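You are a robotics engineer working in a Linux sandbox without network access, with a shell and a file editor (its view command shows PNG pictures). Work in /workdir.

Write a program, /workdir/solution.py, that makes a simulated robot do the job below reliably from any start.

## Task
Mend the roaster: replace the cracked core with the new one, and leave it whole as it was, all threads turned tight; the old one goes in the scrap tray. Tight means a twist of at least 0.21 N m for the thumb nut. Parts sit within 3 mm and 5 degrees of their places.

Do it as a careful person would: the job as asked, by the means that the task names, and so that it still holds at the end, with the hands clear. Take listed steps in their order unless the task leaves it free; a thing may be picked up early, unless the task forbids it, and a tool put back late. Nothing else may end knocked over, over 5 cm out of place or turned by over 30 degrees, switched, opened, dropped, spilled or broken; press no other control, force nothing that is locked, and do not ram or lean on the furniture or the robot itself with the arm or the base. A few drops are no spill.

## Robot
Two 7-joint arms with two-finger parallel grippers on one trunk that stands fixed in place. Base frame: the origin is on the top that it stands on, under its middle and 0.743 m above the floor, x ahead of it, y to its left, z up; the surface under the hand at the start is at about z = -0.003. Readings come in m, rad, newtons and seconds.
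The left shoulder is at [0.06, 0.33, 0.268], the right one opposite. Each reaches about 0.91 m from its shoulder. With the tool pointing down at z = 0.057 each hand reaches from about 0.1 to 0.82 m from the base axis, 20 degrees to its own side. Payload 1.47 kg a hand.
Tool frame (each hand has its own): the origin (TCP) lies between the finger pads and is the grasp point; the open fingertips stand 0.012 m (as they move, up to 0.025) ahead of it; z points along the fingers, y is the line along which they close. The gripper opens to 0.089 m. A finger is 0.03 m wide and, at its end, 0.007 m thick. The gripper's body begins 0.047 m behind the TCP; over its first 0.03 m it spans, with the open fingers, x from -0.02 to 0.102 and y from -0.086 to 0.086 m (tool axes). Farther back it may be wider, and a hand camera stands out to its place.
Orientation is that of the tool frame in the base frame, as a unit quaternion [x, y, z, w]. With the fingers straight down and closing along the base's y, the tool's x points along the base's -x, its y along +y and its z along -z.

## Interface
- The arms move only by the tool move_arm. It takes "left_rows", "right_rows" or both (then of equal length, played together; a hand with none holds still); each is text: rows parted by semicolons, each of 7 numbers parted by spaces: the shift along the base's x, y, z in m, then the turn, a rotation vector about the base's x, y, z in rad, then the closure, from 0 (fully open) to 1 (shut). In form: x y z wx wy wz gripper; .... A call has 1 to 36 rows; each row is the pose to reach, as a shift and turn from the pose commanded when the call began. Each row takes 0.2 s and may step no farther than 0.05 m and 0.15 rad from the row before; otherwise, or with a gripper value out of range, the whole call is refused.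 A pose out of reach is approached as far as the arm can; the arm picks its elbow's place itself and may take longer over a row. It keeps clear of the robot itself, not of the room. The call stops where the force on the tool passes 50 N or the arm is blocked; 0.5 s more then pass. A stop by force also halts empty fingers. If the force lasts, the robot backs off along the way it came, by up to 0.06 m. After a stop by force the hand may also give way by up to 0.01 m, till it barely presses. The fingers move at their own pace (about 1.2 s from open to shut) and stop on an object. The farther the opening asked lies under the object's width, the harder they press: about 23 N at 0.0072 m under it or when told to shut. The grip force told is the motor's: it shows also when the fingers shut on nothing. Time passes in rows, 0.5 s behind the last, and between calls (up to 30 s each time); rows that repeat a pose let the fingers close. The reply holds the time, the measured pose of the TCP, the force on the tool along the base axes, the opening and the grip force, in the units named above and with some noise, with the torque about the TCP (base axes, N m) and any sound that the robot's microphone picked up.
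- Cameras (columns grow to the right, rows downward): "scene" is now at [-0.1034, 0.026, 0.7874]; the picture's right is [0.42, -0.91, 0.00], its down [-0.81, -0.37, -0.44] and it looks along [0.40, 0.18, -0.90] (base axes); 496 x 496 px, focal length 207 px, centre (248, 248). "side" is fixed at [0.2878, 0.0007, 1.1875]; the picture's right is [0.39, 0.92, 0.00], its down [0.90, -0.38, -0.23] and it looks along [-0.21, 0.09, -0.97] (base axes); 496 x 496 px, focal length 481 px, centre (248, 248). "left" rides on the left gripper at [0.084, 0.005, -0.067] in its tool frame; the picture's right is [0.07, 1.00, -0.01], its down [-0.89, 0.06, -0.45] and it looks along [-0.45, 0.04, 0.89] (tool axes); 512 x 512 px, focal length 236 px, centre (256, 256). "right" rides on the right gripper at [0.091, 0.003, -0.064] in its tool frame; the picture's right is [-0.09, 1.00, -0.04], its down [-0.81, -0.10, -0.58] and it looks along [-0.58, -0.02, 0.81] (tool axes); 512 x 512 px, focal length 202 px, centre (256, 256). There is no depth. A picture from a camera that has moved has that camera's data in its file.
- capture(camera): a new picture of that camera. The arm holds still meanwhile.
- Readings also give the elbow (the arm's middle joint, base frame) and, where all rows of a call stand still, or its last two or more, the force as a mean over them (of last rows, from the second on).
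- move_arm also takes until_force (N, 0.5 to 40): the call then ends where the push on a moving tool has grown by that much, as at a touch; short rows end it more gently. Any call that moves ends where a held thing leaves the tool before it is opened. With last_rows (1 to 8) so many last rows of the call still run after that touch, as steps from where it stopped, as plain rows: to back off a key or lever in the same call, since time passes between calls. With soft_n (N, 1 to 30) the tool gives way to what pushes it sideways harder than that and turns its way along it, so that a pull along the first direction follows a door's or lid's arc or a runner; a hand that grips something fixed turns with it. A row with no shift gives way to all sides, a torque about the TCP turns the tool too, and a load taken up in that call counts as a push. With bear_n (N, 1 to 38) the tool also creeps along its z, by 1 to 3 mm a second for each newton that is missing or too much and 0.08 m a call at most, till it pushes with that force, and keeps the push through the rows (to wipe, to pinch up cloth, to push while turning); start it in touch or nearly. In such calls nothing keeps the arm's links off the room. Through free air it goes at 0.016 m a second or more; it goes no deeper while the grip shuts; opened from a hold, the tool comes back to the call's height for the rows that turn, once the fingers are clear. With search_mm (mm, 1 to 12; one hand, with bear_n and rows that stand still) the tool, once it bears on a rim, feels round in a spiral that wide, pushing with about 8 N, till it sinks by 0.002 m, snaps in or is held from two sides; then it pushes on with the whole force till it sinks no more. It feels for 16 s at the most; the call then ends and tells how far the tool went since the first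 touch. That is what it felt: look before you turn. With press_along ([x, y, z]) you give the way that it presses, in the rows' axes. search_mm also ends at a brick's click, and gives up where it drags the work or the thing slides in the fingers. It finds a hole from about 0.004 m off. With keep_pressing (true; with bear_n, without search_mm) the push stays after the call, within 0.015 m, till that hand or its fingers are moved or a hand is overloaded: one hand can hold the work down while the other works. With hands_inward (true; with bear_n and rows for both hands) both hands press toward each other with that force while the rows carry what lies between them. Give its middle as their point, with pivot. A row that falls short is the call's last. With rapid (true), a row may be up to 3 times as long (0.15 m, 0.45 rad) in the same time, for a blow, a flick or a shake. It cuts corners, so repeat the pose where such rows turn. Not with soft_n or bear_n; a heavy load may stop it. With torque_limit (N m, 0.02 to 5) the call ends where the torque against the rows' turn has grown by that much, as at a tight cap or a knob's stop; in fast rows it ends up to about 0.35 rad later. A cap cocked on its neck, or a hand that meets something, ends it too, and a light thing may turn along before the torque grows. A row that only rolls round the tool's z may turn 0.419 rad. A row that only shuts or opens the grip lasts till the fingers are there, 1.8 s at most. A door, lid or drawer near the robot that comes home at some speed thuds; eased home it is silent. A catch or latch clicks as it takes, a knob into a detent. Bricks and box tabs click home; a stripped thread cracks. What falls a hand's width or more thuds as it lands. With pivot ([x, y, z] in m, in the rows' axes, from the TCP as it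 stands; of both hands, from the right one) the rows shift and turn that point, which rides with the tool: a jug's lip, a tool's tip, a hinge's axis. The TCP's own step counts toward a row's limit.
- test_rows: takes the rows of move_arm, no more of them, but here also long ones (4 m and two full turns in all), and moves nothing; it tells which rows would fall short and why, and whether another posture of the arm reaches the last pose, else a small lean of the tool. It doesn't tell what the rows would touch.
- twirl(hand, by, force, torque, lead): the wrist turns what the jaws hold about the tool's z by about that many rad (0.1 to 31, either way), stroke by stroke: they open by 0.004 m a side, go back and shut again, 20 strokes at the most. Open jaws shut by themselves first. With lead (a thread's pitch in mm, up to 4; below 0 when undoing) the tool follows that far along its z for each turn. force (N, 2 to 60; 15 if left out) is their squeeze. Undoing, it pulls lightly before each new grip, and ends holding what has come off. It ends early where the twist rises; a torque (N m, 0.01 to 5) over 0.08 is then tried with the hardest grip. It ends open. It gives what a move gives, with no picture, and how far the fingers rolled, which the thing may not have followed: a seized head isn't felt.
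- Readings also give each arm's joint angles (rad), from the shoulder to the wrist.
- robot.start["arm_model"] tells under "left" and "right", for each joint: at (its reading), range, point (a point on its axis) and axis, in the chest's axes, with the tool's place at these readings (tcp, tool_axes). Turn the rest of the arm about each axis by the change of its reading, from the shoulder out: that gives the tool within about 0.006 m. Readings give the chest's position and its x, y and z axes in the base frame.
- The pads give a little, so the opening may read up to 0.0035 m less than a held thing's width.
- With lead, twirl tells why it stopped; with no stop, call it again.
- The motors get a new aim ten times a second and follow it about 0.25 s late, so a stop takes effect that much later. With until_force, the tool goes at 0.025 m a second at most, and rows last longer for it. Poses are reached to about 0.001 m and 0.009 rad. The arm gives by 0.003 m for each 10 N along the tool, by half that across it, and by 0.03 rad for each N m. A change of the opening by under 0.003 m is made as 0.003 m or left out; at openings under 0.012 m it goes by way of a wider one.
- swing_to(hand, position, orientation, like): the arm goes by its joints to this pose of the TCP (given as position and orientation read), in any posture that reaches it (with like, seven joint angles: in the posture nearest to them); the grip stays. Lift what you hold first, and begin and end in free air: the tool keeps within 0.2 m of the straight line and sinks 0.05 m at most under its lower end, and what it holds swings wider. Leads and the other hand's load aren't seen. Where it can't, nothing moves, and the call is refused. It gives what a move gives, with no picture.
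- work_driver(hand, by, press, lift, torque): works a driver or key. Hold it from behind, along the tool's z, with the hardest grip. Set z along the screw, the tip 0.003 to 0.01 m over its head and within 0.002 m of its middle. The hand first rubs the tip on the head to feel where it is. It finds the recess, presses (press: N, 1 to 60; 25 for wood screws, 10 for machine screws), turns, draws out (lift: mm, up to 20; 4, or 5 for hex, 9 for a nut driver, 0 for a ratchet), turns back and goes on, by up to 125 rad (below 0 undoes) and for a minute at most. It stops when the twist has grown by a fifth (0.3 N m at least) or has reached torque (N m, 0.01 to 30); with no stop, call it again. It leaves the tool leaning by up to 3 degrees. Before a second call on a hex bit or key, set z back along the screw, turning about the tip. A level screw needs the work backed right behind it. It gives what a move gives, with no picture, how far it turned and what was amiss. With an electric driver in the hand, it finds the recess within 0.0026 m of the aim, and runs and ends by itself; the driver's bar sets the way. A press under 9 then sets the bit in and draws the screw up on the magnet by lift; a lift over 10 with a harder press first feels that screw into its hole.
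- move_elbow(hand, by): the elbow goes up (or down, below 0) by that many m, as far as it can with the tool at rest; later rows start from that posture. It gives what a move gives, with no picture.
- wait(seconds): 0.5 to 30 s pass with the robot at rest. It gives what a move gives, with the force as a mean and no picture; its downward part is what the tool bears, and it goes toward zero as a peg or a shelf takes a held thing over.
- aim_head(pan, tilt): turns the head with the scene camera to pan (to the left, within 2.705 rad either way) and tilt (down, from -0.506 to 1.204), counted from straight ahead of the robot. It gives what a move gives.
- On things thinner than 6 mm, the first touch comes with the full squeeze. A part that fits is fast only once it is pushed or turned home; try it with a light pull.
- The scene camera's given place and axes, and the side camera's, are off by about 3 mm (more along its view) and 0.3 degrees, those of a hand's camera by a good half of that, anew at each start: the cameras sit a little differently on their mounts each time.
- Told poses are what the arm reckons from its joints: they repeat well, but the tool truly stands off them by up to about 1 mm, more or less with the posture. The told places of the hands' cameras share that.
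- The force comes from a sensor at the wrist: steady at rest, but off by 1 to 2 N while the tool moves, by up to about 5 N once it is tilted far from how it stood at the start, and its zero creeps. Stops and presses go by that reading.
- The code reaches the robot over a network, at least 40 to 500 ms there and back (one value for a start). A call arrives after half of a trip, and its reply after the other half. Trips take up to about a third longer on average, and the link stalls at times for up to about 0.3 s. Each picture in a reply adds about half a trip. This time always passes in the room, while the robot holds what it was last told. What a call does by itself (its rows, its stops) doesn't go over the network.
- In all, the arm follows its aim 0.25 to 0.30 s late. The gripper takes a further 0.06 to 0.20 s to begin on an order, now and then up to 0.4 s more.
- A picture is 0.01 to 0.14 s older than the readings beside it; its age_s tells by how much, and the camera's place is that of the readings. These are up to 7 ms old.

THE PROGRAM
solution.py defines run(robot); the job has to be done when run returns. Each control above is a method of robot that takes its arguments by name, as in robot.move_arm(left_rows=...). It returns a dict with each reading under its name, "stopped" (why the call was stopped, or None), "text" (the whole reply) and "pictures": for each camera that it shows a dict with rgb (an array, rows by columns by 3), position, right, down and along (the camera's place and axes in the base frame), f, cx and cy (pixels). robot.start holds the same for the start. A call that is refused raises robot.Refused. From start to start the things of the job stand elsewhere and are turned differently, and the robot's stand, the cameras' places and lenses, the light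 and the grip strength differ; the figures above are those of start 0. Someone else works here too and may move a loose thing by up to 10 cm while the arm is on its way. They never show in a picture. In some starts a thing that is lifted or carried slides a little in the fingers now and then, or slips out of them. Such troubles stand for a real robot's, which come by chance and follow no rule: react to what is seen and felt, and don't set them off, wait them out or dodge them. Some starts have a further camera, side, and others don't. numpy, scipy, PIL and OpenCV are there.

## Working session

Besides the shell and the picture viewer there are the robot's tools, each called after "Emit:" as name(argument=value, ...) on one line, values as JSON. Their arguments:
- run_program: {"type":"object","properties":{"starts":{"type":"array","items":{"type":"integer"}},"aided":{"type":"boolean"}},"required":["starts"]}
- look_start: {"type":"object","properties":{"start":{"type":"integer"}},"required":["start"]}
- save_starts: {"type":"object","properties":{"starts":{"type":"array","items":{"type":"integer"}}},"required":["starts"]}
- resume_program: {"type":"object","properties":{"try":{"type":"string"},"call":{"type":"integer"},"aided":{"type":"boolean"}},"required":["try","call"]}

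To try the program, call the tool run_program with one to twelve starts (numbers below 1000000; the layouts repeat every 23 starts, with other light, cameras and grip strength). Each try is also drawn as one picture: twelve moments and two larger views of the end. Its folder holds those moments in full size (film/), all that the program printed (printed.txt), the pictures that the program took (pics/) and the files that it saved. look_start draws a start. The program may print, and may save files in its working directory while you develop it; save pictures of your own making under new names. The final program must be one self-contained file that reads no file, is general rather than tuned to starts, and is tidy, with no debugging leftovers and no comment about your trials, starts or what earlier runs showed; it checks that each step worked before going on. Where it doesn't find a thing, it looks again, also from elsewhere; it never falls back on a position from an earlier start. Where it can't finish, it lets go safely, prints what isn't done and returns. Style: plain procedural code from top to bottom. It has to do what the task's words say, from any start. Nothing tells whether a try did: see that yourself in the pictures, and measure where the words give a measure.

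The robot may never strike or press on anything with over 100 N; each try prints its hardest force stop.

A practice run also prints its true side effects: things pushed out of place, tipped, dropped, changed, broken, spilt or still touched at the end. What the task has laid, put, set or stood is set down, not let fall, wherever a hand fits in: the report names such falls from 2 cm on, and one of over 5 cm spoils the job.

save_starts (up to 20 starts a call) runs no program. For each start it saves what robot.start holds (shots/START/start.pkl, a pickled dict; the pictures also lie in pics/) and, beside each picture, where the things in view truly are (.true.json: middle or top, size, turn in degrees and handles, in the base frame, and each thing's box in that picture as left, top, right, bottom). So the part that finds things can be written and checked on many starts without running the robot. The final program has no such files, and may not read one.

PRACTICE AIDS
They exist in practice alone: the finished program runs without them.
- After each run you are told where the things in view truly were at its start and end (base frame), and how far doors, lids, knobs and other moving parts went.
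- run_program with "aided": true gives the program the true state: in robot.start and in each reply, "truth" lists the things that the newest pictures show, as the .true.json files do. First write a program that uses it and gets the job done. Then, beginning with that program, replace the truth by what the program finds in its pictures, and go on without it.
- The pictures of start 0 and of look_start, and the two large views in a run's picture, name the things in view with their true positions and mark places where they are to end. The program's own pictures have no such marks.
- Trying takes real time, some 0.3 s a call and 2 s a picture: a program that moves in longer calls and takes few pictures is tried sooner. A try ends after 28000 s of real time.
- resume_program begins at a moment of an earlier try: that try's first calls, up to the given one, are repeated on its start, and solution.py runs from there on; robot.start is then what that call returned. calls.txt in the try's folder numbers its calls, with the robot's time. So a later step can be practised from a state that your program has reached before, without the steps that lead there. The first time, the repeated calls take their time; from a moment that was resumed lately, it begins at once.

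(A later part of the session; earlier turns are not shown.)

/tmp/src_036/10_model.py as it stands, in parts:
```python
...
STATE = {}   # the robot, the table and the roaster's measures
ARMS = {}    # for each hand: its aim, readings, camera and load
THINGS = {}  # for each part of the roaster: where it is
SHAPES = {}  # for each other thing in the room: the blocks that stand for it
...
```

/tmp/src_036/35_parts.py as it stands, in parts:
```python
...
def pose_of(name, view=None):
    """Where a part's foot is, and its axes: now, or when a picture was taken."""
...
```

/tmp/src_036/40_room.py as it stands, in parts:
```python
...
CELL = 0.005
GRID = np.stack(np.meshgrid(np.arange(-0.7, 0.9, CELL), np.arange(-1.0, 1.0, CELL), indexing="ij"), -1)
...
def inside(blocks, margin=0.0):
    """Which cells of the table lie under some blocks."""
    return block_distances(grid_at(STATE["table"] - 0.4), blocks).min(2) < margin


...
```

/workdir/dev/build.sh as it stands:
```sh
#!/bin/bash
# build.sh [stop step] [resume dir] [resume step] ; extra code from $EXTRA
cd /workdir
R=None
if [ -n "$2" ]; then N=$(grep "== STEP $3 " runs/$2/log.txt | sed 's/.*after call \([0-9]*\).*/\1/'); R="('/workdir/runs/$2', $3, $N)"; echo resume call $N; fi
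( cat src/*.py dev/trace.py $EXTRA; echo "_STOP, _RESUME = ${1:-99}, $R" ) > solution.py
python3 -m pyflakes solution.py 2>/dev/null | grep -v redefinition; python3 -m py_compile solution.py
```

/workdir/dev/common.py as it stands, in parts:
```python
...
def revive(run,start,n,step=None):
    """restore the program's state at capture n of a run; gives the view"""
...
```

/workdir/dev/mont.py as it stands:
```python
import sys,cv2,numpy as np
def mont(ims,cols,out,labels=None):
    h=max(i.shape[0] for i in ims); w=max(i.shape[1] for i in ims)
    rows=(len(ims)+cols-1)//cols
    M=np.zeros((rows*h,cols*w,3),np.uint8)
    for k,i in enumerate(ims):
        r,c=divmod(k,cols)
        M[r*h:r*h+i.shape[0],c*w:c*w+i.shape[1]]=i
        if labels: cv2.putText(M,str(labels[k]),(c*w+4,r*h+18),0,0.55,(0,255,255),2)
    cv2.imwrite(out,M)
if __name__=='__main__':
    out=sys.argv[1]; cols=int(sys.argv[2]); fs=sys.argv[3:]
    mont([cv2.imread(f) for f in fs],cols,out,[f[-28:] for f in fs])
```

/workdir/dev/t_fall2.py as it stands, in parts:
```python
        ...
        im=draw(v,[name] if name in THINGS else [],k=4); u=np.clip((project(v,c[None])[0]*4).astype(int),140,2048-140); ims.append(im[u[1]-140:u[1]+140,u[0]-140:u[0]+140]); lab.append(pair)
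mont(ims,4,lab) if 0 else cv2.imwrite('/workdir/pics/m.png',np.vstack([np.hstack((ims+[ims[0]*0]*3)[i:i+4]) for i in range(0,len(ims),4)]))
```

```bash
cd /workdir && cat src/50_looking.py && cat dev/common.py dev/ed.py dev/log.sh
```

```text
# ----------------------------------------------------------- looking about

YAWS = np.linspace(-np.pi, np.pi, 16, endpoint=False)


def view_plan(target, height, span):
    """A plan that passes an empty hand's camera over a place."""
    columns = np.vstack([np.c_[centres[0], radii + 0.03][:UPPER_ARM]
                         for centres, radii in map(arm_balls, ARMS)])
    ways, costs = [], []
    for tool in map(pointing_down, YAWS):
        for back in (-0.5 * span, 0.3 * span):
            middle = at_height(target, height) + back * tool[:, 0]
            ways.append([(middle + way * span / 2 * tool[:, 1], tool) for way in (1, -1)])
            eye = middle + tool @ ARMS["left"]["eye"]
            sight = (target - eye) / np.linalg.norm(target - eye)
            costs.append(0.03 * meets_balls(eye, sight, columns))
    costs = costs + STATE["dice"].uniform(0, 0.004, len(ways))
    plans = [best_plan(hand, ways, outfit_of(hand), costs=costs + len(parts_that_are(hand)), tries=200)
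             for hand in ARMS]
    return max(filter(None, plans), key=lambda plan: plan["score"], default=None)


def look_over(target, height, span=0.1):
    """Two pictures side by side from over a place; none where no hand gets there."""
    for extra in (0.0, 0.05, 0.1):
        plan = view_plan(target, height + extra, span)
        if plan and travel(plan):
            first = look(plan["hand"])
            move(plan["hand"], *plan["way"][1])
            return [first, look(plan["hand"])]
    return []


def seek(what, spotted, wanted):
    """Look at the most wanted places of the table in turn, until pictures show the thing."""
    wanted = np.float32(wanted * STATE["top"] * np.where(STATE["clutter"] > 0, 1.0, 0.03))
    for _ in range(10):
        cell = cv2.GaussianBlur(wanted, (0, 0), 12).argmax()
        target = grid_at(STATE["table"]).reshape(-1, 3)[cell]
        views = look_over(target, 0.27)
        if views and spotted(views):
            return
        wanted *= 1 - 0.9 * np.exp(-(apart(GRID.T, target).T / 0.2) ** 4)
    raise Setback(f"the {what} is nowhere to be seen")


def nearness(place):
    return np.exp(-apart(GRID.T, place).T / 0.1)


def on_map(cells, places):
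    """A map's values at some places."""
    return sample(cells, (places[:, 1::-1] - GRID[0, 0, ::-1]) / CELL)


def vacant(name, places):
    """Those of some places on the table where no other part is known to stand."""
    others = [b for other in set(THINGS) - {name} for b in THINGS[other]["blocks"]]
    return places[(on_map(STATE["top"], places) > 0) & (block_distances(places, others).min(1) > 0.008)]


def take_stock(views):
    """Map what pictures show; True once the tray and the new core are both known."""
    for view in views:
        if "tray" not in STATE:
            spot_tray(view)
        if "new core" not in THINGS:
            places = vacant("new core", grid_at(STATE["table"])[STATE["top"]][::2])
            find(["new core"], [view], places)
        add_to_map(view)
    return "tray" in STATE and "new core" in THINGS


def measure_roaster():
    """Take the roaster's size and the table's height from two pictures side by side."""
    whole = parts_that_are("seated")
    for height in (0.27, 0.3, 0.33):
        views = look_over(on_part("base", UP * 0.17), height)
        if views and (fit(whole, views, level_spread(whole, 0.004, 0.02, 0.003, 0.01), least=0.6) >= 0.6
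                      or find(whole, views[1:], places_round(pose_of("base")[0], 0.13, 0.004))):
            if fit(whole, views, level_spread(whole, 0.001, 0.01, 0.003, 0.015), least=0.65) >= 0.65:
                STATE["table"] = SHAPES["table"][0][-1] = pose_of("base")[0][2]
                return views
    raise Setback("the roaster cannot be made out from near by")


def survey(robot):
    """Find the table, the roaster, the new core and the tray."""
    for hand in ARMS:
        as_view(hand, robot.start["pictures"][hand])
    views = [as_view("scene", robot.start["pictures"]["scene"])]
    outside = [name for name in PARTS if "core" not in name]
    for pan in (0.0, 0.9, -0.9, 2.2, -2.2):
        call("aim_head", pan=pan, tilt=1.2)
        views.append(look("scene"))
        if find(outside, views[-2:], places_round(UP * STATE["table"], 0.7, 0.008), growth=0.04):
            break
    else:
        raise Setback("the roaster is nowhere to be seen")
    set_out_room(*fit_table(views))
    take_stock(views)
    if not take_stock(measure_roaster() + [look("scene")]):
        near = np.exp(-(apart(GRID.T, 0.1 * STATE["back"]).T / 0.6) ** 2)
        seek("new core" if "tray" in STATE else "scrap tray", take_stock, (1.05 - STATE["seen"]) * near)
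    return True


def recheck_roaster(views):
    """Correct the roaster's pose; True where it has stayed put."""
    seated, before = parts_that_are("seated"), pose_of("base")[0]
    if fit(seated, views, level_spread(seated, 0.0015, 0.012, 0.001), least=0.55) >= 0.55:
        return True
    places = places_round(before, 0.13, 0.004)
    if not find(seated, views[-1:], places):
        seek("roaster", lambda others: find(seated, others, places), nearness(before))
    return False


def recheck_part(name, views):
    """Correct the pose of a part that stands somewhere; True where it has stayed put."""
    if THINGS[name]["where"] == "seated":
        if not recheck_roaster(views):
            return False
        spread = level_spread([name], 0.0007, 0.01)
    else:
        spread = level_spread([name], 0.003, 0.04, 0.001)
    before, axes = pose_of(name)
    if tilt_of(name) > 0.02:
        spread = free_spread(name, 0.002, 0.04)
    if fit([name], views, spread, axes, middle_of(name), least=0.58) < 0.58:
        places = places_round(at_height(before, STATE["table"]), 0.15, 0.003)
        lose(name)
        find([name], views[-1:], vacant(name, places))
        return False
    return apart(before, pose_of(name)[0]) < 0.012


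def recheck_neighbours(spot, view):
    """Follow up the loose parts round a spot; True where none is seen to have been moved."""
    for name in parts_that_are("loose"):
        before = pose_of(name)[0]
        if (apart(before, spot) < 0.25 and shown(name, [view]) > 0.5
                and fit([name], [view], level_spread([name], 0.002), least=2.0) < 0.45
                and find([name], [view], vacant(name, places_round(before, 0.12, 0.003)))
                and apart(before, pose_of(name)[0]) > 0.015):
            return False
    return True


def recheck_hold(name, view):
    """Correct how a part sits in the fingers; False where the picture does not tell."""
    arm, turn = ARMS[view["camera"]], 0.0 if is_round([name]) else 0.008
    tool, pads = arm["tool"], arm["position"] + 0.018 * arm["tool"][:, 2]
    pitch = 0.004 if PARTS[name][0] in ("nut", "lid") else 0.03
    place, axes = pose_of(name)
    best = fit([name], [view], [0.0004, 0.0003, 0.002, 0.004, pitch, turn, 0], tool, pads)
    if best > 0.66:
        return True
    best, kept = best + 0.05, THINGS[name]
    for swing in about(np.outer([0.0, 0.2, -0.2, 0.4, -0.4, 0.6, -0.6], tool[:, 1])):
        set_pose(name, pads + swing @ (place - pads), swing @ axes)
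        for reach in (1.0, 0.3):
            spread = reach * np.array([0.003, 0.0005, 0.005, 0.01, 0.09, turn, 0])
            share = fit([name], [view], spread, tool, pads, least=0.0)
        if share > max(best, 0.55):
            best, kept = share, THINGS[name]
    THINGS[name] = kept
    return best > 0.55


def resting_places(name, views):
    """The places under a hand, on the table or on other things, where a part may have landed."""
    middle = at_height(np.mean([view["tcp"] for view in views], axis=0), STATE["table"])
    places = places_round(middle, 0.25, 0.003)
    flats = [flat_tones(view, STATE["table"] + 0.4 * kind_of(name)["width"]) for view in views]
    plain = np.any([np.linalg.norm((flat - table_tone(flat)) * [0.3, 2.0, 1.0], axis=2) < 0.2
                    for flat in flats], axis=0)
    places = places[on_map(~plain & (STATE["clutter"] > -0.02) & inside(SHAPES["table"], -0.3), places) > 0]
    blocks = np.array([b for other in THINGS if "rod" not in other for b in THINGS[other]["blocks"]])
    under = block_distances(places - UP * 0.4, blocks) < 0
    places[:, 2] = np.where(under, blocks[:, -1], STATE["table"]).max(1)
    places[block_distances(places, SHAPES["tray"])[:, 0] < 0, 2] += TRAY_FLOOR
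    for other in THINGS:
        if PARTS[other][0] == PARTS[name][0]:
            places = places[apart(places.T, middle_of(other)) > 0.8 * kind_of(name)["width"]]
    over_seat = seat_of(name) + np.outer(np.linspace(0, kind_of(name)["entry"] + 0.005, 6), UP)
    unseen = np.all([hidden(view, places + UP * 0.012) for view in views], axis=0)
    return np.vstack([over_seat, places[~unseen]])


def brass_among(views, places):
    """The one of some places where a nut's worth of brass shows most, if any does."""
    patch, yellows = places_round(UP * 0.01, 0.009, 0.003), []
    for view in views:
        _, red, blue = tones_round(view, places, patch).T
        yellow = table_tone(flat_tones(view, STATE["table"]))[2] - blue
        yellow = (np.minimum(yellow, 0.7) * (red < -0.75 * blue)).mean(0)
        yellows.append(np.where(hidden(view, places + UP * 0.012), np.nan, yellow))
    scores = np.nan_to_num(np.fmin.reduce(yellows)) * np.where(np.isnan(yellows).any(0), 0.7, 1.0)
    return places[scores.argmax()] if scores.max() > 0.2 else None


def make_out(name, views, places, least):
    """Look for a part, upright or not, at any of some places."""
    if find([name], views, places, least=least):
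        least = fit([name], views, level_spread([name], 0.001, 0.02, 0.003), least=0.0) - 0.05
    if least < 0.78:
        find_fallen(name, views, places, least)
    return name in THINGS


def spot_part(name, views):
    """Look for a lost part, and then from near by for the way it lies."""
    places = resting_places(name, views)
    if "nut" not in name:
        make_out(name, views, places, 0.55)
    elif (place := brass_among(views, places)) is not None:
        set_pose(name, place, np.eye(3), "loose")
    if name not in THINGS:
        return False
    middle, top = middle_of(name), max(b[-1] for b in THINGS[name]["blocks"])
    views = look_over(middle, top + 0.07, 0.06) or views
    del THINGS[name]
    if not make_out(name, views, places[np.argsort(apart(places.T, middle))[:100]], 0.6):
        return False
    (place, axes), seat, where = pose_of(name), seat_of(name), "loose"
    if tilt_of(name) < 0.12:
        axes = about(UP * bearing(axes[:, 0]))
        if apart(place, seat) < 0.006 and place[2] < seat[2] + kind_of(name)["entry"] + 0.005:
            where = "seated"
    elif is_round([name]):
        tilt = np.pi if tilt_of(name) > 2.9 else tilt_of(name)
        axes = about(UP * bearing(-axes[:, 2])) @ about([0.0, -tilt, 0.0])
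    set_pose(name, place, axes, where)
    overlap = 0.7 * kind_of(name)["width"] - on_map(STATE["clutter"], place[None])[0]
    STATE["clutter"] += max(overlap, 0.0) * np.exp(-(apart(GRID.T, place).T / 0.1) ** 2)
    return True
import sys,glob,pickle,json,time
sys.path.insert(0,'/workdir/dev')
from mont import mont
for f in sorted(glob.glob('/workdir/src/*.py')): exec(compile(open(f).read(),f,'exec'))
np.set_printoptions(precision=4,suppress=True,linewidth=200)
def fake(d):
    STATE.update(table=-0.005,dice=np.random.default_rng(0))
    for h in SIDE:
        ARMS[h]=dict(shoulder=np.array([.06,.33*SIDE[h],.268]),joints=np.array(d[h+'_joint angles']),gap=d[h+'_finger_gap'],load=np.zeros((0,4)),eye=np.array([.087,0,-.066]),range=np.array([[-3.054, -2.024, -3.054, -0.052, -3.054, -1.658, -3.054],[3.054, 2.059, 3.054, 3.159, 3.054, 3.106, 3.054]]))
def poly(im,view,P,col=(0,255,0),k=1,closed=True,th=1):
    uv=project(view,np.array(P)); 
    cv2.polylines(im,[np.round(((uv+.5)*k-.5)*16).astype(np.int32)],closed,col,th,cv2.LINE_AA,4)
def load(run,n):
    r=glob.glob('/workdir/runs/'+(run if isinstance(run,str) else '%03d_*'%run))[0]
    d=pickle.load(open(f'{r}/c{int(n):03d}.pkl','rb'))
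    (c,p),=d['pictures'].items(); p['rgb']=cv2.imdecode(p['rgb'],1); d['camera']=c; d['picture']=p
    return d
def truth(n):
    T={}
    for m in (n%23,n%23+23):
      for f in sorted(glob.glob(f'/workdir/shots/{m}/pics/*.true.json')):
        for t in json.load(open(f))['things']:
            if 'centre' in t or t['name'] not in T: T[t['name']]=t
    z0=T['roaster base']['foot_top_z'][0]; T['z0']=z0; T['s']=(T['roaster lid']['foot_top_z'][1]-z0)/.22; T['c']=at_height(T['roaster jacket']['centre'],z0); T['yaw']=np.radians(T['roaster base']['yaw'])
    return T
def shot(n): return pickle.load(open(f'/workdir/shots/{n}/start.pkl','rb'))
def boot(n):
    class R: start=shot(n)
    begin(R); return R.start
def oldview(run,n):
    """view from an early run (no saved arm state)"""
    r=glob.glob('/workdir/runs/'+(run if isinstance(run,str) else '%03d_*'%run))[0]
    st=int(r.split('start')[-1]); d=load(run,n); h=d['camera']; p=d['picture']; S=shot(st); p0=S['pictures'][h]
    A=lambda p:np.array([p[k] for k in('right','down','along')]).T
    t0=Rotation.from_quat(S[h+'_orientation']).as_matrix(); tool=Rotation.from_matrix(A(p)@A(p0).T@t0).as_matrix(); eye=(p0['position']-np.array(S[h+'_position']))@t0
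    gap=.0887; q=np.array(S[h+'_joint angles'])
    import re
    for l in open((glob.glob(r+'/log.txt')+[r+'/printed.txt'])[0]):
        m=re.match(r'#(\d+) \S+ \S+ '+h+r'.* g([\d.]+)/',l)
        if m and int(m[1])<n:
            gap=float(m[2]); mq=re.search(r' q\[(.*?)\]',l)
            if mq: q=np.array(eval('['+mq[1]+']'))
    ARMS[h].update(tool=tool,position=p['position']-tool@eye,gap=gap); ARMS[h]['joints']=solve_joints(h,q,ARMS[h]['position'],tool,30)[0][0]
    v=as_view(h,p); v['truth']=d['truth']; return v
def whole(T,names=None):
    STATE['scale']=T['s']; STATE['table']=T['z0']; ax=about(UP*T['yaw'])
    for n in names or list(PARTS)[:-1]: set_pose(n,T['c']+T['s']*ax@PARTS[n][1],ax,'seated')
def draw(v,names=None,k=2,crop=None,col=(0,255,0),im=None):
    if im is None:
        im=np.clip(v['smooth'],0,255).astype(np.uint8)[...,::-1].copy()
        m=np.isnan(v['tones'][...,0]).astype(np.uint8); im[(m-cv2.erode(m,np.ones((3,3))))>0]=(255,0,255)
        im=cv2.resize(im,None,fx=k,fy=k,interpolation=cv2.INTER_CUBIC)
    P=[project(v,outline(n,v)[:,:3]) for n in (list(THINGS) if names is None else names)]
    P=(np.vstack(P)+.5)*k-.5 if P else np.zeros((0,2))
    for p in P: cv2.circle(im,tuple(np.round(p*16).astype(int).tolist()),20,col,-1,cv2.LINE_AA,4)
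    if crop and len(P):
        c=np.clip((P.min(0)+P.max(0))/2,crop/2,im.shape[0]-crop/2).astype(int); im=im[c[1]-crop//2:c[1]+crop//2,c[0]-crop//2:c[0]+crop//2]
    return im
TN={'base':'roaster base','cracked core':'cracked core','new core':'new core','jacket':'roaster jacket','yoke':'clamp yoke','lid':'roaster lid'}
def from_truth(tr,T):
    THINGS.clear(); nuts=['first nut','second nut']
    for t in tr:
        n=[k for k in TN if TN[k]==t['name']] or ([nuts.pop(0)] if t['name']=='thumb nut' else [])
        if n and 'centre' in t:
            p=at_height(t['centre'],t['foot_top_z'][0]) if n[0]!='base' else T['c']
            set_pose(n[0],p,about(UP*np.radians(t['yaw'])),'seated')
def residuals(name,v):
    K=kind_of(name); out=[]; E,W=K['edges'],K['walls']
    for e,w in [([e],[]) for e in E]+[([np.zeros((0,6))],[w]) for w in W]:
        K['edges'],K['walls']=e,w
        try: R=outline(name,v)
        except Exception: R=[]
        K['edges'],K['walls']=E,W
        if len(R)<3: out.append((np.nan,np.nan)); continue
        u=project(v,R[:,:3]); n=project(v,R[:,:3]+1e-3*R[:,3:])-u; n=n[:,::-1]*[1,-1]/np.linalg.norm(n,axis=1,keepdims=True)
        n*=np.sign(((u-u.mean(0))*n).sum(1))[:,None] if w else -1
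        o,f=nearest_edges(v,u,n,3); mm=((R[:,:3]-v['position'])@v['axes'][:,2])/v['f']*1000
        out.append((np.median((o*mm)[f]) if f.any() else np.nan,f.mean()))
    return np.array(out)
def revive(run,start,n,step=None):
    """restore the program's state at capture n of a run; gives the view"""
    r='%03d_start%d'%(run,start); boot(start if start<46 else start%23)
    ss=[int(l.split()[2]) for l in open(f'/workdir/runs/{r}/log.txt') if l.startswith('== STEP') and int(l.split('after call ')[1].split()[0])<=n]
    if ss or step is not None:
        d=pickle.load(open(f'/workdir/runs/{r}/step%02d.pkl'%(ss[-1] if step is None else step),'rb'))
        for k in d: globals()[k].update(d[k])
    if step is not None: return
    d=load(r,n); THINGS.clear(); THINGS.update(d['THINGS']); ARMS.update(d['ARMS']); SHAPES.update(d['SHAPES']); STATE.update(scale=d['scale'],table=d['table'])
    v=as_view(d['camera'],d['picture']); v['truth']=d.get('truth'); return v
def sub(f,*pairs):
    p='/workdir/src/'+f if '/' not in f else f
    import glob; p=glob.glob(p+'*')[0]; s=open(p).read()
    for a,b in zip(pairs[::2],pairs[1::2]):
        assert s.count(a)>=1,(f,a[:70]); s=s.replace(a,b)
    open(p,'w').write(s)
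def put(text,after=None):
    """replace (or add after a function) top-level functions by name"""
    import re,glob
    for body in re.split(r'\n\n\n(?=def )',text.strip('\n')):
        name=re.match(r'def (\w+)',body)[1]
        for key,keep in ((name,False),(after,True)):
            hit=[(p,m) for p in glob.glob('/workdir/src/*.py') for m in [re.search(r'^def %s\(.*?(?=\n\n\n\S|\n*\Z)'%key,open(p).read(),re.S|re.M)] if m]
            if hit:
                p,m=hit[0]; s=m.string; open(p,'w').write(s[:m.start()]+(m[0]+'\n\n\n')*keep+body+s[m.end():]); break
        else: raise KeyError(name)
        after=name
def drop(name):
    import re,glob
    for p in glob.glob('/workdir/src/*.py'):
        s=open(p).read(); t=re.sub(r'\n\n\ndef %s\(.*?(?=\n\n\n\S|\n*\Z)'%name,'',s,count=1,flags=re.S)
        if t!=s: open(p,'w').write(t); return
    raise KeyError(name)
#!/bin/bash
# log.sh RUN START [from step] [to step] [width]
awk -v a=${3:--1} -v b=${4:-99} 'BEGIN{k=-1} /^== STEP/{k=$3} k>=a&&k<=b' /workdir/runs/$(printf %03d $1)_start$2/log.txt | grep -v ' captu ' | sed 's/ move_//; s/ *$//; s/hand out of reach, approached as far as the arm can/OOR/' | cut -c1-${5:-170}
```

View /workdir/runs/036_start8/film.png

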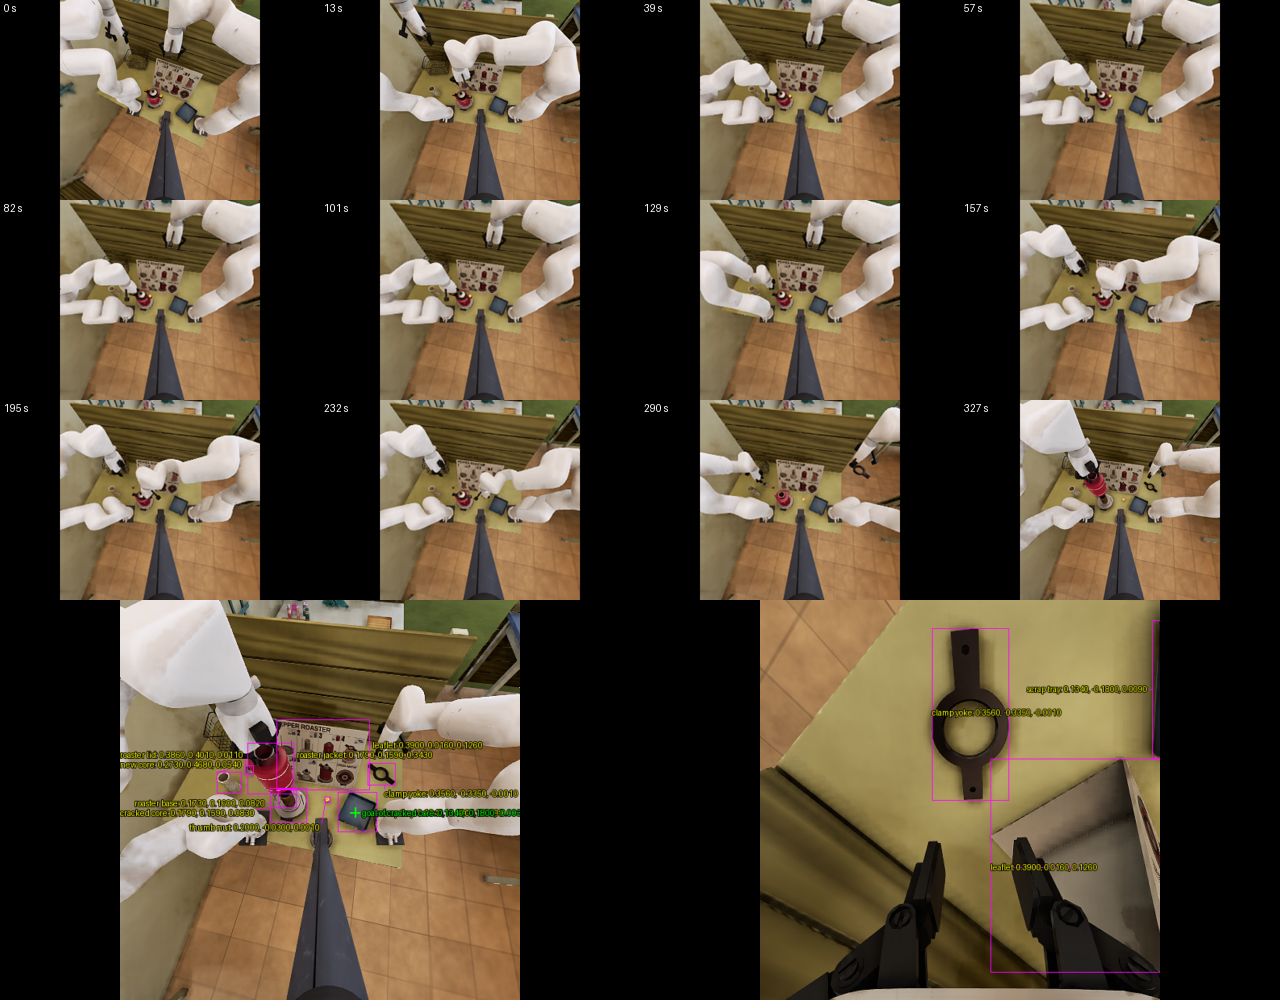

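```bash
cd /workdir && cat >> dev/common.py <<'EOF'
def plan_map(title='',k=2,extra=()):
    im=np.zeros(GRID.shape[:2]+(3,),np.uint8)+40
    im[STATE['top']]=(120,120,120); im[STATE['seen']&STATE['top']]=(150,150,220); im[STATE['bare']]=(235,235,235); im[STATE['clutter']<0]=(60,60,200)
    for n,c in (('walls',(0,60,100)),('feet',(0,0,0)),('tray',(200,120,0))): 
        if n in SHAPES: im[inside(SHAPES[n])]=c
    for n,t in THINGS.items():
        if t['where'] not in ARMS: im[inside(t['blocks'])]=(0,150,0)
    im=cv2.resize(im[::-1,::-1],None,fx=k,fy=k,interpolation=cv2.INTER_NEAREST)
    px=lambda p:(int((GRID.shape[1]-.5-(p[1]-GRID[0,0,1])/CELL)*k),int((GRID.shape[0]-.5-(p[0]-GRID[0,0,0])/CELL)*k))
    for n in THINGS:
        if 'rod' not in n and THINGS[n]['where']=='loose': cv2.putText(im,n[0]+n.split()[-1][:1],px(pose_of(n)[0]),0,.5,(0,0,255),1,cv2.LINE_AA)
    for n,p,r in extra: cv2.circle(im,px(p),int(r/CELL*k),(255,0,255),1,cv2.LINE_AA); cv2.putText(im,n[0],px(p),0,.45,(160,0,160),1,cv2.LINE_AA)
    c=px(SHAPES['table'][0][:2]); w,h=int(.7/CELL*k),int(.5/CELL*k)
    im=im[max(c[1]-h,0):c[1]+h,max(c[0]-w,0):c[0]+w].copy(); im=cv2.copyMakeBorder(im,0,2*h-im.shape[0],0,2*w-im.shape[1],0)
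    cv2.putText(im,str(title),(4,16),0,.6,(0,255,255),1,cv2.LINE_AA); return im
def tile(ims,cols,name='/workdir/pics/m.png'):
    ims=list(ims)+[ims[0]*0]*(-len(ims)%cols); cv2.imwrite(name,np.vstack([np.hstack(ims[i:i+cols]) for i in range(0,len(ims),cols)]))
EOF
cat > /tmp/a.py <<'EOF'
exec(open('/workdir/dev/common.py').read())
ims=[]
for s,k in ((8,0),(8,4),(6,0),(6,6),(1,0),(1,5)):
    revive(36,s,0,k); ims.append(plan_map(f'{s} step {k}'))
tile(ims,2)
EOF
python3 /tmp/a.py
```

```text
(no output)
```

View /workdir/pics/m.png

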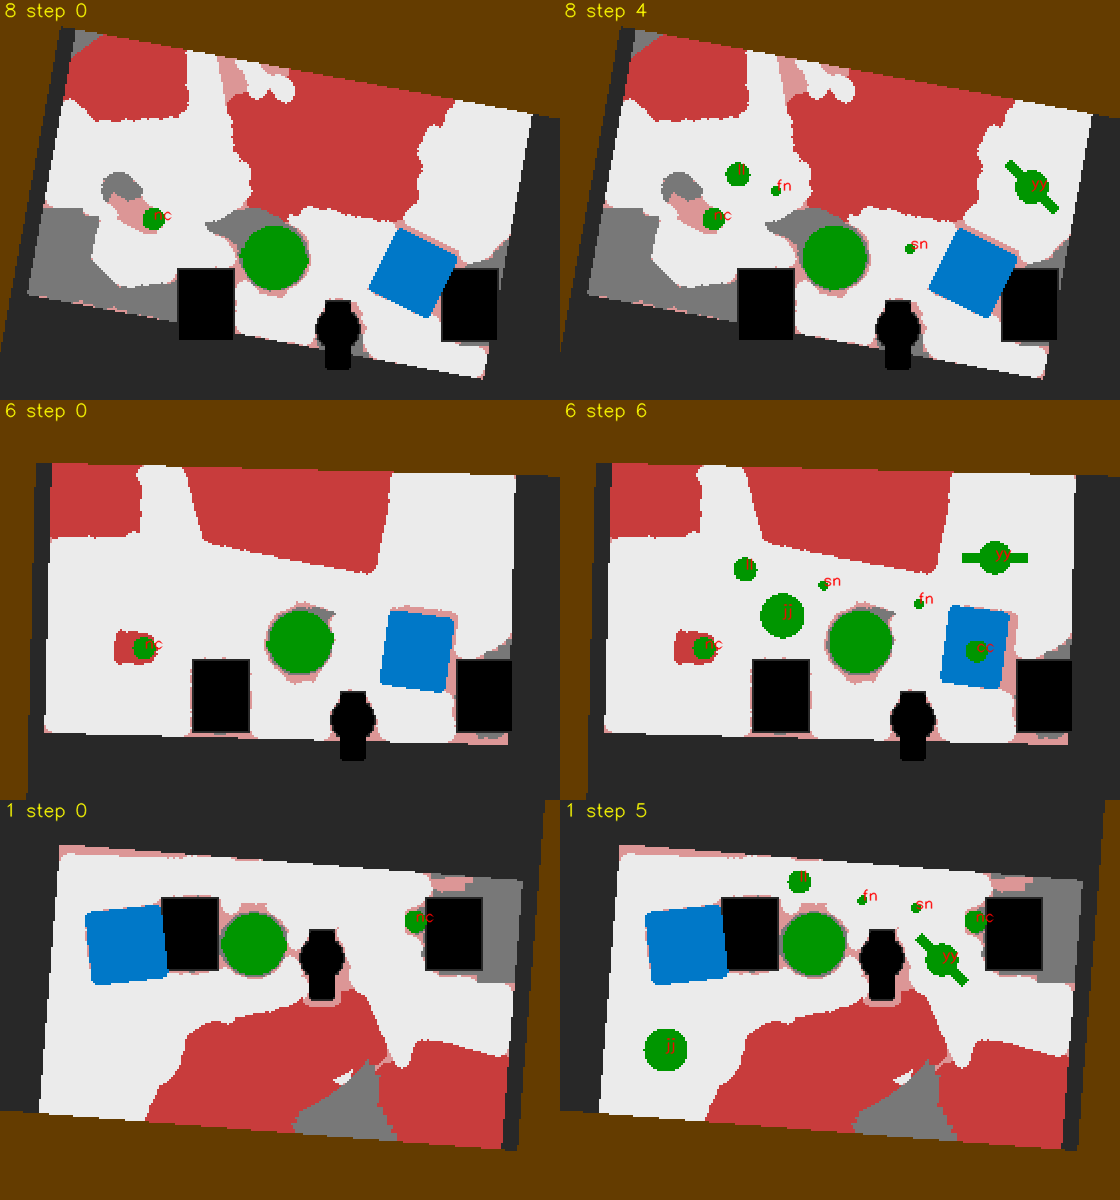

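```bash
cd /workdir && dev/log.sh 36 1 5 5 200 | head -90; dev/log.sh 36 6 -1 -1 160 | grep -v swing | head -40
```

```text
== STEP 5 cracked core tray after call 392 t 600.7 scale 0.9510 table -0.0075
#393 602.8 r [0.0368,-0.1085,0.0841] y-2.36 F[-0.3,0.2,-0.5] Mz0.0 g0.0888/0
  plan right seated room 0.025 lean 0.00 stroke 0.0 [0.035,0.171,0.02]
#394 604.3 swing r [0.0365,-0.1087,0.1238] y-2.36 F[-0.3,0.4,-0.6] Mz0.01 g0.0888/0 q[2.46,-1.1,-0.87,2.93,-0.77,1.24,-1.64] dq0.05
#395 605.5 swing r [0.0505,-0.1176,0.2166] y-2.57 F[-0.3,0.2,-0.7] Mz0.0 g0.0888/0 q[2.46,-1.23,-0.61,2.77,-0.57,1.54,-1.46] dq0.07
#396 606.8 swing r [0.1214,-0.0743,0.3053] y-3.13 F[-0.4,0.2,-0.6] Mz0.02 g0.0888/0 q[2.42,-1.06,-0.64,2.4,-0.55,1.68,-1.15] dq0.08
#397 609.0 swing r [0.0351,0.1712,0.2975] y2.33 F[-0.3,0.,-0.8] Mz0.01 g0.0888/0 q[2.01,0.08,-0.41,1.75,0.03,1.31,-0.73] dq0.01
   fit base+ seated 0.75 d[0.7,-1.1,1.2] true [0.04, 0.17] 88.0 z0.8
   fit cracked core seated 0.76 d[-0.1,-0.1,0.] err[0.3,-1.2,0.4] tilt 0/0.0
#399 610.9 r [0.0351,0.17,0.1748] y2.33 F[-0.4,0.5,-0.7] Mz0.01 g0.0888/0
   fit base+ seated 0.70 d[-0.2,0.6,-0.] true [0.04, 0.17] 88.0 z0.8
   fit cracked core seated 0.73 d[-0.1,0.1,0.] err[0.1,-0.6,0.3] tilt 0/0.0
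#401 612.3 r [0.0351,0.1705,0.1743] y2.33 F[-0.2,0.3,-0.6] Mz0.01 g0.0888/0
#402 615.1 r [0.0352,0.1705,0.1321] y2.33 F[-0.2,0.3,-0.4] Mz0.0 g0.0888/0 until=3.0
#403 617.4 r [0.0354,0.1701,0.1321] y2.33 F[-0.2,0.1,-0.4] Mz0.01 g0.0559/28
#404 619.0 r [0.0347,0.1708,0.1469] y2.33 F[-0.1,0.4,-3.1] Mz0.0 g0.0559/27 err[0.4,0.1,0.1]t0/0.0 until=9.0
#405 621.3 r [0.0348,0.1701,0.2984] y2.33 F[-0.5,0.3,-3.4] Mz0.01 g0.0559/27 err[0.4,-0.8,0.6]t0/0.1
  plan right midway room 0.007 lean 0.00 stroke -0.0 [-0.12,-0.28,-0.007]
Setback: the right arm finds no clear route with the cracked core.
  plan right midway room 0.005 lean 0.00 stroke -0.0 [-0.12,-0.28,-0.007]
Setback: the right arm finds no clear route with the cracked core.
  plan right midway room 0.019 lean 0.00 stroke -0.0 [-0.105,0.34,-0.007]
#406 627.1 swing l cpu4.3 [-0.038,0.7181,0.2726] y2.73 F[0.,-0.3,0.1] Mz0.01 g0.0888/0 q[2.87,-1.,1.09,2.11,0.84,1.63,0.19] dq0.01
Setback: the right arm finds no clear route with the cracked core.
  plan right midway room 0.009 lean 0.00 stroke -0.0 [-0.12,-0.28,-0.007]
Setback: the right arm finds no clear route with the cracked core.
  plan right midway room 0.007 lean 0.00 stroke -0.0 [-0.12,-0.28,-0.007]
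Setback: the right arm finds no clear route with the cracked core.
  plan right midway room 0.013 lean 0.00 stroke -0.0 [-0.105,0.34,-0.007]
#407 638.5 swing r cpu10.4 [0.035,0.1713,0.3384] y2.33 F[0.,0.5,-3.] Mz0.01 g0.0559/28 q[1.88,0.09,-0.27,1.62,0.02,1.44,-0.72] dq0.01 err[0.8,-0.6,0.6]t0/0.2
#408 641.7 swing r [-0.1048,0.3413,0.1941] y-1.57 F[0.3,0.6,-2.] Mz0.01 g0.0559/28 q[1.74,0.94,0.17,0.75,-0.14,1.47,-2.85] dq0.02 err[0.9,0.8,0.3]t0/0.2
   fit cracked core right 0.68 d[-0.,-1.1,-1.6] err[0.9,0.7,0.8] tilt 0/0.2
#410 642.9 r [-0.1051,0.3409,0.1936] y-1.57 F[0.,0.3,-2.9] Mz0.01 g0.0559/27 err[0.9,-0.,-0.7]t0/0.2
#411 647.0 r [-0.1052,0.3409,0.1094] y-1.57 F[0.2,0.2,-2.8] Mz0.0 g0.0559/27 err[0.8,-0.,-0.9]t0/0.2 until=3.0
#412 649.0 r [-0.1054,0.3411,0.1041] y-1.57 F[0.,0.6,-2.2] Mz0.01 g0.0559/28 err[0.6,0.2,-0.2]t0/0.2 until=3.0 TOUCH
#413 650.3 r [-0.1054,0.341,0.1041] y-1.57 F[-0.1,0.6,-2.2] Mz0.02 g0.0559/28 err[0.6,0.1,-0.2]t0/0.2 until=3.0 TOUCH
#414 651.8 r [-0.1054,0.341,0.104] y-1.57 F[-0.,0.3,-0.8] Mz0.02 g0.0888/0
#415 653.3 r [-0.1051,0.3411,0.1684] y-1.57 F[0.2,0.4,-0.9] Mz0.01 g0.0888/0
   fit cracked core loose 0.79 d[0.3,-0.1,0.7] err[0.9,0.,1.3] tilt 0/0.0
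  plan right loose room 0.013 lean 0.00 stroke 0.0 [-0.105,0.34,-0.007]
#417 657.5 swing r cpu3.0 [-0.1051,0.3404,0.1946] y-1.57 F[-0.4,0.2,-0.6] Mz0.01 g0.0888/0 q[1.72,0.93,0.21,0.76,-0.17,1.46,-2.84] dq0.01
   fit cracked core loose 0.76 d[0.2,0.3,0.1] err[1.1,0.3,1.4] tilt 0/0.0
#419 658.8 r [-0.1046,0.3405,0.1472] y-1.57 F[-0.2,0.3,0.2] Mz0.0 g0.0888/0
   fit cracked core loose 0.75 d[0.1,-0.2,-0.5] err[1.1,0.1,0.9] tilt 0/0.0
#421 660.0 r [-0.1048,0.3404,0.146] y-1.57 F[0.1,0.5,-0.6] Mz0.01 g0.0888/0
#422 662.9 r [-0.1045,0.34,0.1039] y-1.57 F[0.,0.4,-0.6] Mz0.01 g0.0888/0 until=3.0
#423 665.1 r [-0.105,0.34,0.1042] y-1.57 F[-0.1,0.4,-0.4] Mz0.0 g0.0559/28
#424 666.4 r [-0.1044,0.3402,0.1082] y-1.57 F[0.2,0.5,-3.1] Mz0.02 g0.0559/27 err[0.6,0.,0.9]t0/0.2 until=9.0
#425 668.2 r [-0.105,0.3397,0.1935] y-1.57 F[0.1,0.1,-2.8] Mz0.02 g0.0559/28 err[1.,0.5,0.2]t0/0.2
  plan right midway room 0.013 lean 0.00 stroke -0.0 [-0.105,0.34,-0.007]
#426 672.2 swing r cpu3.1 [-0.1049,0.3399,0.1938] y-1.57 F[0.2,0.3,-2.8] Mz0.01 g0.0559/27 q[1.71,0.93,0.25,0.77,-0.2,1.46,-2.83] dq0.01 err[1.1,-0.3,0.5]t0/0.2
   fit cracked core right 0.69 d[0.,0.7,0.] err[1.1,0.4,0.5] tilt 0/0.4
#428 673.3 r [-0.1049,0.3401,0.194] y-1.57 F[0.1,0.3,-3.] Mz0.0 g0.0559/28 err[1.1,0.7,0.7]t1/0.1
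#429 677.6 r [-0.1047,0.3407,0.1093] y-1.57 F[0.1,0.2,-2.8] Mz0.02 g0.0559/28 err[0.5,0.5,1.]t0/0.0 until=3.0
#430 679.5 r [-0.1048,0.3403,0.1043] y-1.57 F[0.1,0.2,-2.5] Mz0.02 g0.0559/28 err[0.2,-0.1,1.]t0/0.1 until=3.0 TOUCH
#431 680.7 r [-0.1048,0.3401,0.1043] y-1.57 F[0.,0.2,-2.3] Mz0.01 g0.0559/28 err[0.2,-0.3,1.]t0/0.1 until=3.0 TOUCH
#432 682.2 r [-0.1048,0.3402,0.1042] y-1.57 F[0.1,0.2,-0.9] Mz0.01 g0.0888/0
#433 683.7 r [-0.1059,0.3405,0.1683] y-1.57 F[0.2,0.2,-0.7] Mz0.01 g0.0888/0
   fit cracked core loose 0.82 d[0.1,0.2,0.8] err[1.3,0.9,1.3] tilt 0/0.0
  plan right loose room 0.020 lean 0.00 stroke 0.0 [-0.105,0.34,-0.007]
#435 688.1 swing r cpu3.0 [-0.105,0.3398,0.195] y-1.97 F[0.1,0.,-0.4] Mz0.01 g0.0888/0 q[1.67,0.93,0.34,0.78,-0.28,1.46,-2.41] dq0.01
   fit cracked core loose 0.83 d[0.2,-0.8,0.2] err[1.4,0.1,1.5] tilt 0/0.0
#437 689.5 r [-0.1044,0.3394,0.1467] y-1.96 F[-0.4,0.1,0.] Mz0.02 g0.0888/0
   fit cracked core loose 0.80 d[0.,0.2,-0.4] err[1.5,0.4,1.1] tilt 0/0.0
#439 690.7 r [-0.1043,0.3388,0.1461] y-1.96 F[0.1,0.2,-0.5] Mz0.01 g0.0888/0
#440 693.6 r [-0.1045,0.3394,0.1045] y-1.96 F[0.2,0.1,-0.5] Mz0.02 g0.0888/0 until=3.0
#441 695.8 r [-0.1047,0.3394,0.1046] y-1.96 F[-0.,0.2,-0.5] Mz0.01 g0.0559/28
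#442 697.1 r [-0.1043,0.3396,0.1095] y-1.96 F[0.,0.2,-2.8] Mz-0.01 g0.0559/27 err[0.4,0.3,-0.]t0/0.2 until=9.0
#443 698.7 r [-0.1052,0.3389,0.1933] y-1.96 F[0.1,0.1,-3.2] Mz0.01 g0.0559/28 err[0.8,-0.4,0.8]t0/0.2
  plan right midway room 0.013 lean 0.00 stroke -0.0 [-0.105,0.34,-0.007]
#444 703.4 swing r cpu3.4 [-0.1049,0.3399,0.1939] y-1.57 F[0.1,0.2,-3.] Mz0.02 g0.0559/28 q[1.67,0.93,0.36,0.78,-0.29,1.46,-2.8] dq0.03 err[0.9,-0.1,0.4]t0/0.1
   fit cracked core right 0.70 d[0.3,0.5,0.] err[1.3,0.4,0.4] tilt 0/0.4
#446 704.6 r [-0.105,0.3399,0.1938] y-1.57 F[0.,0.,-2.9] Mz0.01 g0.0559/27 err[1.2,0.1,0.3]t0/0.3
#447 709.0 r [-0.1053,0.3403,0.1084] y-1.57 F[0.1,0.1,-2.8] Mz0.0 g0.0559/27 err[0.9,0.5,0.9]t0/0.3 until=3.0
#448 711.0 r [-0.1057,0.3404,0.1045] y-1.57 F[-0.2,-0.1,-2.1] Mz0.0 g0.0559/28 err[0.6,0.7,1.]t0/0.3 until=3.0 TOUCH
#449 712.2 r [-0.1053,0.3407,0.1045] y-1.57 F[0.2,0.2,-2.] Mz0.0 g0.0559/28 err[1.4,0.1,1.]t0/0.2 until=3.0 TOUCH
#450 713.7 r [-0.1053,0.3407,0.1045] y-1.57 F[0.,0.1,-1.] Mz0.01 g0.0888/0
#451 715.2 r [-0.1054,0.3402,0.1692] y-1.57 F[-0.2,0.,-1.] Mz0.0 g0.0888/0
   fit cracked core loose 0.79 d[-0.3,0.3,0.6] err[1.1,0.4,1.1] tilt 0/0.0
  plan right loose room 0.020 lean 0.00 stroke 0.0 [-0.105,0.34,-0.007]
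#453 721.1 swing r cpu3.5 [-0.1249,0.2298,0.4147] y-2.03 F[0.,0.1,-0.5] Mz0.0 g0.0888/0 q[1.77,0.68,0.36,0.53,-0.24,1.95,-2.29] dq0.04
#454 723.4 swing r [-0.1043,0.3407,0.1944] y-1.97 F[0.3,0.,-0.8] Mz0.01 g0.0888/0 q[1.67,0.94,0.36,0.76,-0.29,1.47,-2.4] dq0.04
   fit cracked core loose 0.75 d[-0.4,-0.1,0.7] err[0.6,0.2,1.8] tilt 0/0.0
#456 724.9 r [-0.1055,0.3401,0.1466] y-1.97 F[0.,0.1,-0.6] Mz0.01 g0.0888/0
   fit cracked core loose 0.75 d[0.2,-0.2,-0.5] err[0.8,0.,1.3] tilt 0/0.0
#458 726.1 r [-0.1056,0.3402,0.1466] y-1.97 F[0.1,0.3,-0.5] Mz0.01 g0.0888/0
#459 729.0 r [-0.105,0.3401,0.1044] y-1.97 F[-0.1,0.2,-0.4] Mz0.01 g0.0888/0 until=3.0
#460 731.2 r [-0.1054,0.34,0.1045] y-1.96 F[-0.1,0.3,-0.5] Mz0.0 g0.0559/28
#461 732.4 r [-0.1057,0.3403,0.1108] y-1.96 F[0.,0.1,-2.7] Mz0.0 g0.0559/28 err[0.2,0.6,0.6]t0/0.1 until=9.0
#462 734.1 r [-0.1047,0.3398,0.1941] y-1.96 F[0.,0.,-3.] Mz0.0 g0.0559/28 err[0.2,-0.2,0.9]t0/0.1
#1 1.8 aim_h r [0.4609,-0.0404,0.3443] y3.14 F[-0.1,0.,-0.1] Mz0.0 g0.0888/0 pan=0.0 tilt=1.2
   find base True [0.1884,0.1333,-0.0049] true [0.189, 0.13] -83.0 z4.1
   find new core False
   find new core False
  plan right None room 0.025
#9 19.3 r [0.2537,0.1063,0.2698] y-2.75 F[0.,0.2,0.] Mz0.0 g0.0888/0
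   fit base+ seated 0.75 d[5.9,-2.,-3.6] true [0.189, 0.13] -83.0 z0.5
   fit base+ seated 0.75 d[0.,0.,-0.2] true [0.189, 0.13] -83.0 z0.3
   find new core False
   find new core False
   find new core False
  plan right None room 0.025
#14 27.8 r [0.2102,0.0686,0.2697] y2.36 F[0.3,0.,0.3] Mz0.0 g0.0888/0
   find new core False
   find new core False
  plan left None room 0.025
#19 36.6 l [0.2955,0.6869,0.27] y-1.96 F[0.,-0.3,-0.1] Mz-0.02 g0.0888/0
   find new core False
   find new core False
  plan left None room 0.025
#27 52.4 l [0.0296,0.5024,0.2698] y1.18 F[-0.1,-0.3,0.4] Mz-0.01 g0.0888/0
   find new core True [0.1791,0.5222,-0.0076] err[0.1,0.2,1.4] tilt 0/0.0
```

```bash
cd /workdir && cat src/70_nuts.py; dev/build.sh 0
```

```text
# -------------------------------------------------------------- thumb nuts

LEAD = 0.001 / (2 * np.pi)  # m for each rad
THREAD_START = 0.0066       # about how far above its seat a nut takes to the thread
EASING = 2 * FACET          # rad back from snug that let the yoke lie level
TWISTS = {"snug": (0.17, 0.17), "tight": (0.25, 0.33)}  # N m: the least that counts, and the aim


def turn_rows(name, plan, angle, shift):
    """Rows that carry the hand round a nut's axis."""
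    arm, upright = ARMS[plan["hand"]], plan["hold"][1][2, 2] < -0.999
    count = int(abs(angle) / (0.41 if upright else 0.14)) + 1
    spoke = (arm["position"] - pose_of(name)[0]) * (not upright)
    return [[*(about(UP * angle * share) @ spoke - spoke + shift * share),
             0.0, 0.0, angle * share, arm["closure"]] for share in np.arange(1, count + 1) / count]


def turn_nut(name, plan, angle, press=0.0, **options):
    """Turn a gripped nut along its thread; gives how far the hand went, and whether it was stopped."""
    hand = plan["hand"]
    before, rolled = bearing(ARMS[hand]["tool"][:, 0]), ARMS[hand]["joints"][6]
    reply = play(hand, turn_rows(name, plan, angle, UP * (LEAD * angle - press)), **options)
    rolled = SIDE[hand] * (ARMS[hand]["joints"][6] - rolled)
    turned = rolled + wrapped(bearing(ARMS[hand]["tool"][:, 0]) - before - rolled)
    place, axes = pose_of(name)
    set_pose(name, place + UP * LEAD * turned, about(UP * turned) @ axes)
    return turned, bool(reply["stopped"])


def keep_posture(plan):
    """Bring the elbow back where it has wandered from its planned place, with the tool at rest."""
    hand = plan["hand"]
    arm = ARMS[hand]
    planned = solve_joints(hand, plan["sweep"][0], arm["aim"], arm["aimed tool"], 8)[0][0]
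    elbows = chain(hand, [planned, arm["joints"]])[1][:, 4]
    if np.linalg.norm(elbows[0] - elbows[1]) > 0.025:
        change = planned - arm["joints"]
        nearer = arm["joints"] + change * min(1.0, 0.15 / np.abs(change).max())
        swing_along(hand, solve_joints(hand, nearer, arm["aim"], arm["aimed tool"], 4)[0])


def grip_anew(name, plan, turned):
    """Open, go back by what has been turned since the stroke's beginning, and shut again."""
    hand = plan["hand"]

    def miss():
        return hand_pose(plan["hold"], pose_of(name)[0], plan["axes"])[0] - ARMS[hand]["aim"]

    move(hand, gap=ARMS[hand]["gap"] + 0.009)
    play(hand, turn_rows(name, plan, -turned, miss() - turn_rows(name, plan, -turned, 0.0)[-1][:3]))
    keep_posture(plan)
    set_pose(name, pose_of(name)[0], plan["axes"])
    view = look(hand)
    if (fit([name], [view], level_spread([name], 0.0006, rise=0.0003), least=0.75) < 0.75
            and fit([name], [view], level_spread([name], 0.002, rise=0.001), least=0.6) < 0.45):
        raise Setback(f"the {name} is no longer between the fingers")
    if np.linalg.norm(miss()) > 0.0006:
        move(hand, ARMS[hand]["aim"] + miss())
    close_on(name, hand)


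def comes_away(hand):
    """Whether a gripped nut follows a light pull."""
    height = ARMS[hand]["position"][2]
    pull = height + 0.0025 - ARMS[hand]["aim"][2]
    rise(hand, pull, rest=2)
    if ARMS[hand]["force"][2] > -2.0 and ARMS[hand]["position"][2] > height + 0.0012:
        return True
    rise(hand, -0.0025)
    return False


def unscrew(name, plan):
    """Turn a gripped nut until it is off its thread, and note how far it turned while still on it."""
    hand, total = plan["hand"], 0.0
    for _ in range(int(90 / plan["stroke"])):
        turned, _ = turn_nut(name, plan, plan["stroke"])
        place, axes = pose_of(name)
        start = ARMS[hand]["position"]
        if height_of(name) > THREAD_START - 0.0016 and comes_away(hand):
            set_pose(name, place + ARMS[hand]["position"] - start, axes)
            STATE["threads"].setdefault(name, total)
            return
        total += turned
        grip_anew(name, plan, turned)
    raise Setback(f"the {name} does not come off")


def start_thread(name, plan):
    """Press a nut on its rod and turn it until a light pull no longer lifts it; gives the turn."""
    hand, total = plan["hand"], 0.0
    height = pose_of(name)[0][2]
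    for _ in range(int(-22 / plan["stroke"])):
        turned, _ = turn_nut(name, plan, plan["stroke"], 0.0007, torque_limit=0.2)
        total -= turned
        if total > 4 and comes_away(hand):
            lower(hand, 0.005)
            set_pose(name, at_height(pose_of(name)[0], height), pose_of(name)[1])
            total = 0.0
        grip_anew(name, plan, turned)
        if total > 4:
            return total
    raise Setback(f"the {name} does not take to its thread")


def run_down(name, plan):
    """Run a nut from the start of its thread to just above the yoke."""
    set_pose(name, *pose_of(name), "seated")
    left = np.clip(STATE["threads"][name] - 4, 28, 37) - start_thread(name, plan)
    stops = 0
    while left > 1 and stops < 3:
        turned, stopped = turn_nut(name, plan, max(plan["stroke"], -left), torque_limit=0.2)
        left, stops = left + turned, (stops + 1) * stopped
        grip_anew(name, plan, turned)


def twist_on(name, hand):
    """The twist with which the fingers tighten a nut, about its own axis."""
    arm = ARMS[hand]
    lever = arm["position"] - pose_of(name)[0]
    return (arm["moment"] - arm["idle moment"] + np.cross(lever, arm["force"] - arm["idle force"]))[2]


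def nip_up(name, plan, least, aim):
    """Turn a nut on in small steps, feeling the twist; gives the turn and whether the twist is enough."""
    turned, twists = 0.0, np.zeros(0)
    while turned > max(plan["stroke"], -1.1):
        turned += turn_nut(name, plan, -0.05)[0]
        twists = np.r_[twists, twist_on(name, plan["hand"])]
        if np.sum(twists >= aim) > 1 or len(twists) > 5 and twists.max() < 0.12:
            break
    return turned, np.sum(twists >= least) > 1


def tighten(name, goal):
    """Turn a nut that is on its thread tight; or till it bears on the yoke, and a little back."""
    plan = plans_at(name, "seated", -1)[0]
    hand, enough = plan["hand"], False
    if not reach_for(name, plan):
        return False
    close_on(name, hand)
    stiff = name in STATE["tight"]
    for _ in range(6 + int(-40 / plan["stroke"])):
        if stiff:
            (turned, enough), stiff = nip_up(name, plan, *TWISTS[goal]), False
        else:
            turned, stiff = turn_nut(name, plan, plan["stroke"], torque_limit=0.16)
            stiff = stiff or height_of(name) < -0.0005
        if enough:
            break
        grip_anew(name, plan, turned)
    if enough and goal == "snug":
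        grip_anew(name, {**plan, "axes": about(-UP * EASING) @ plan["axes"]}, turned + EASING)
        turn_nut(name, plan, EASING)
    set_pose(name, *pose_of(name), hand)
    let_go(name, "seated")
    if not (sits_right(name, [look(hand)]) and enough):
        raise Setback(f"the {name} does not come {goal} on the yoke")
    if goal == "tight":
        STATE["tight"].add(name)
    return True
```

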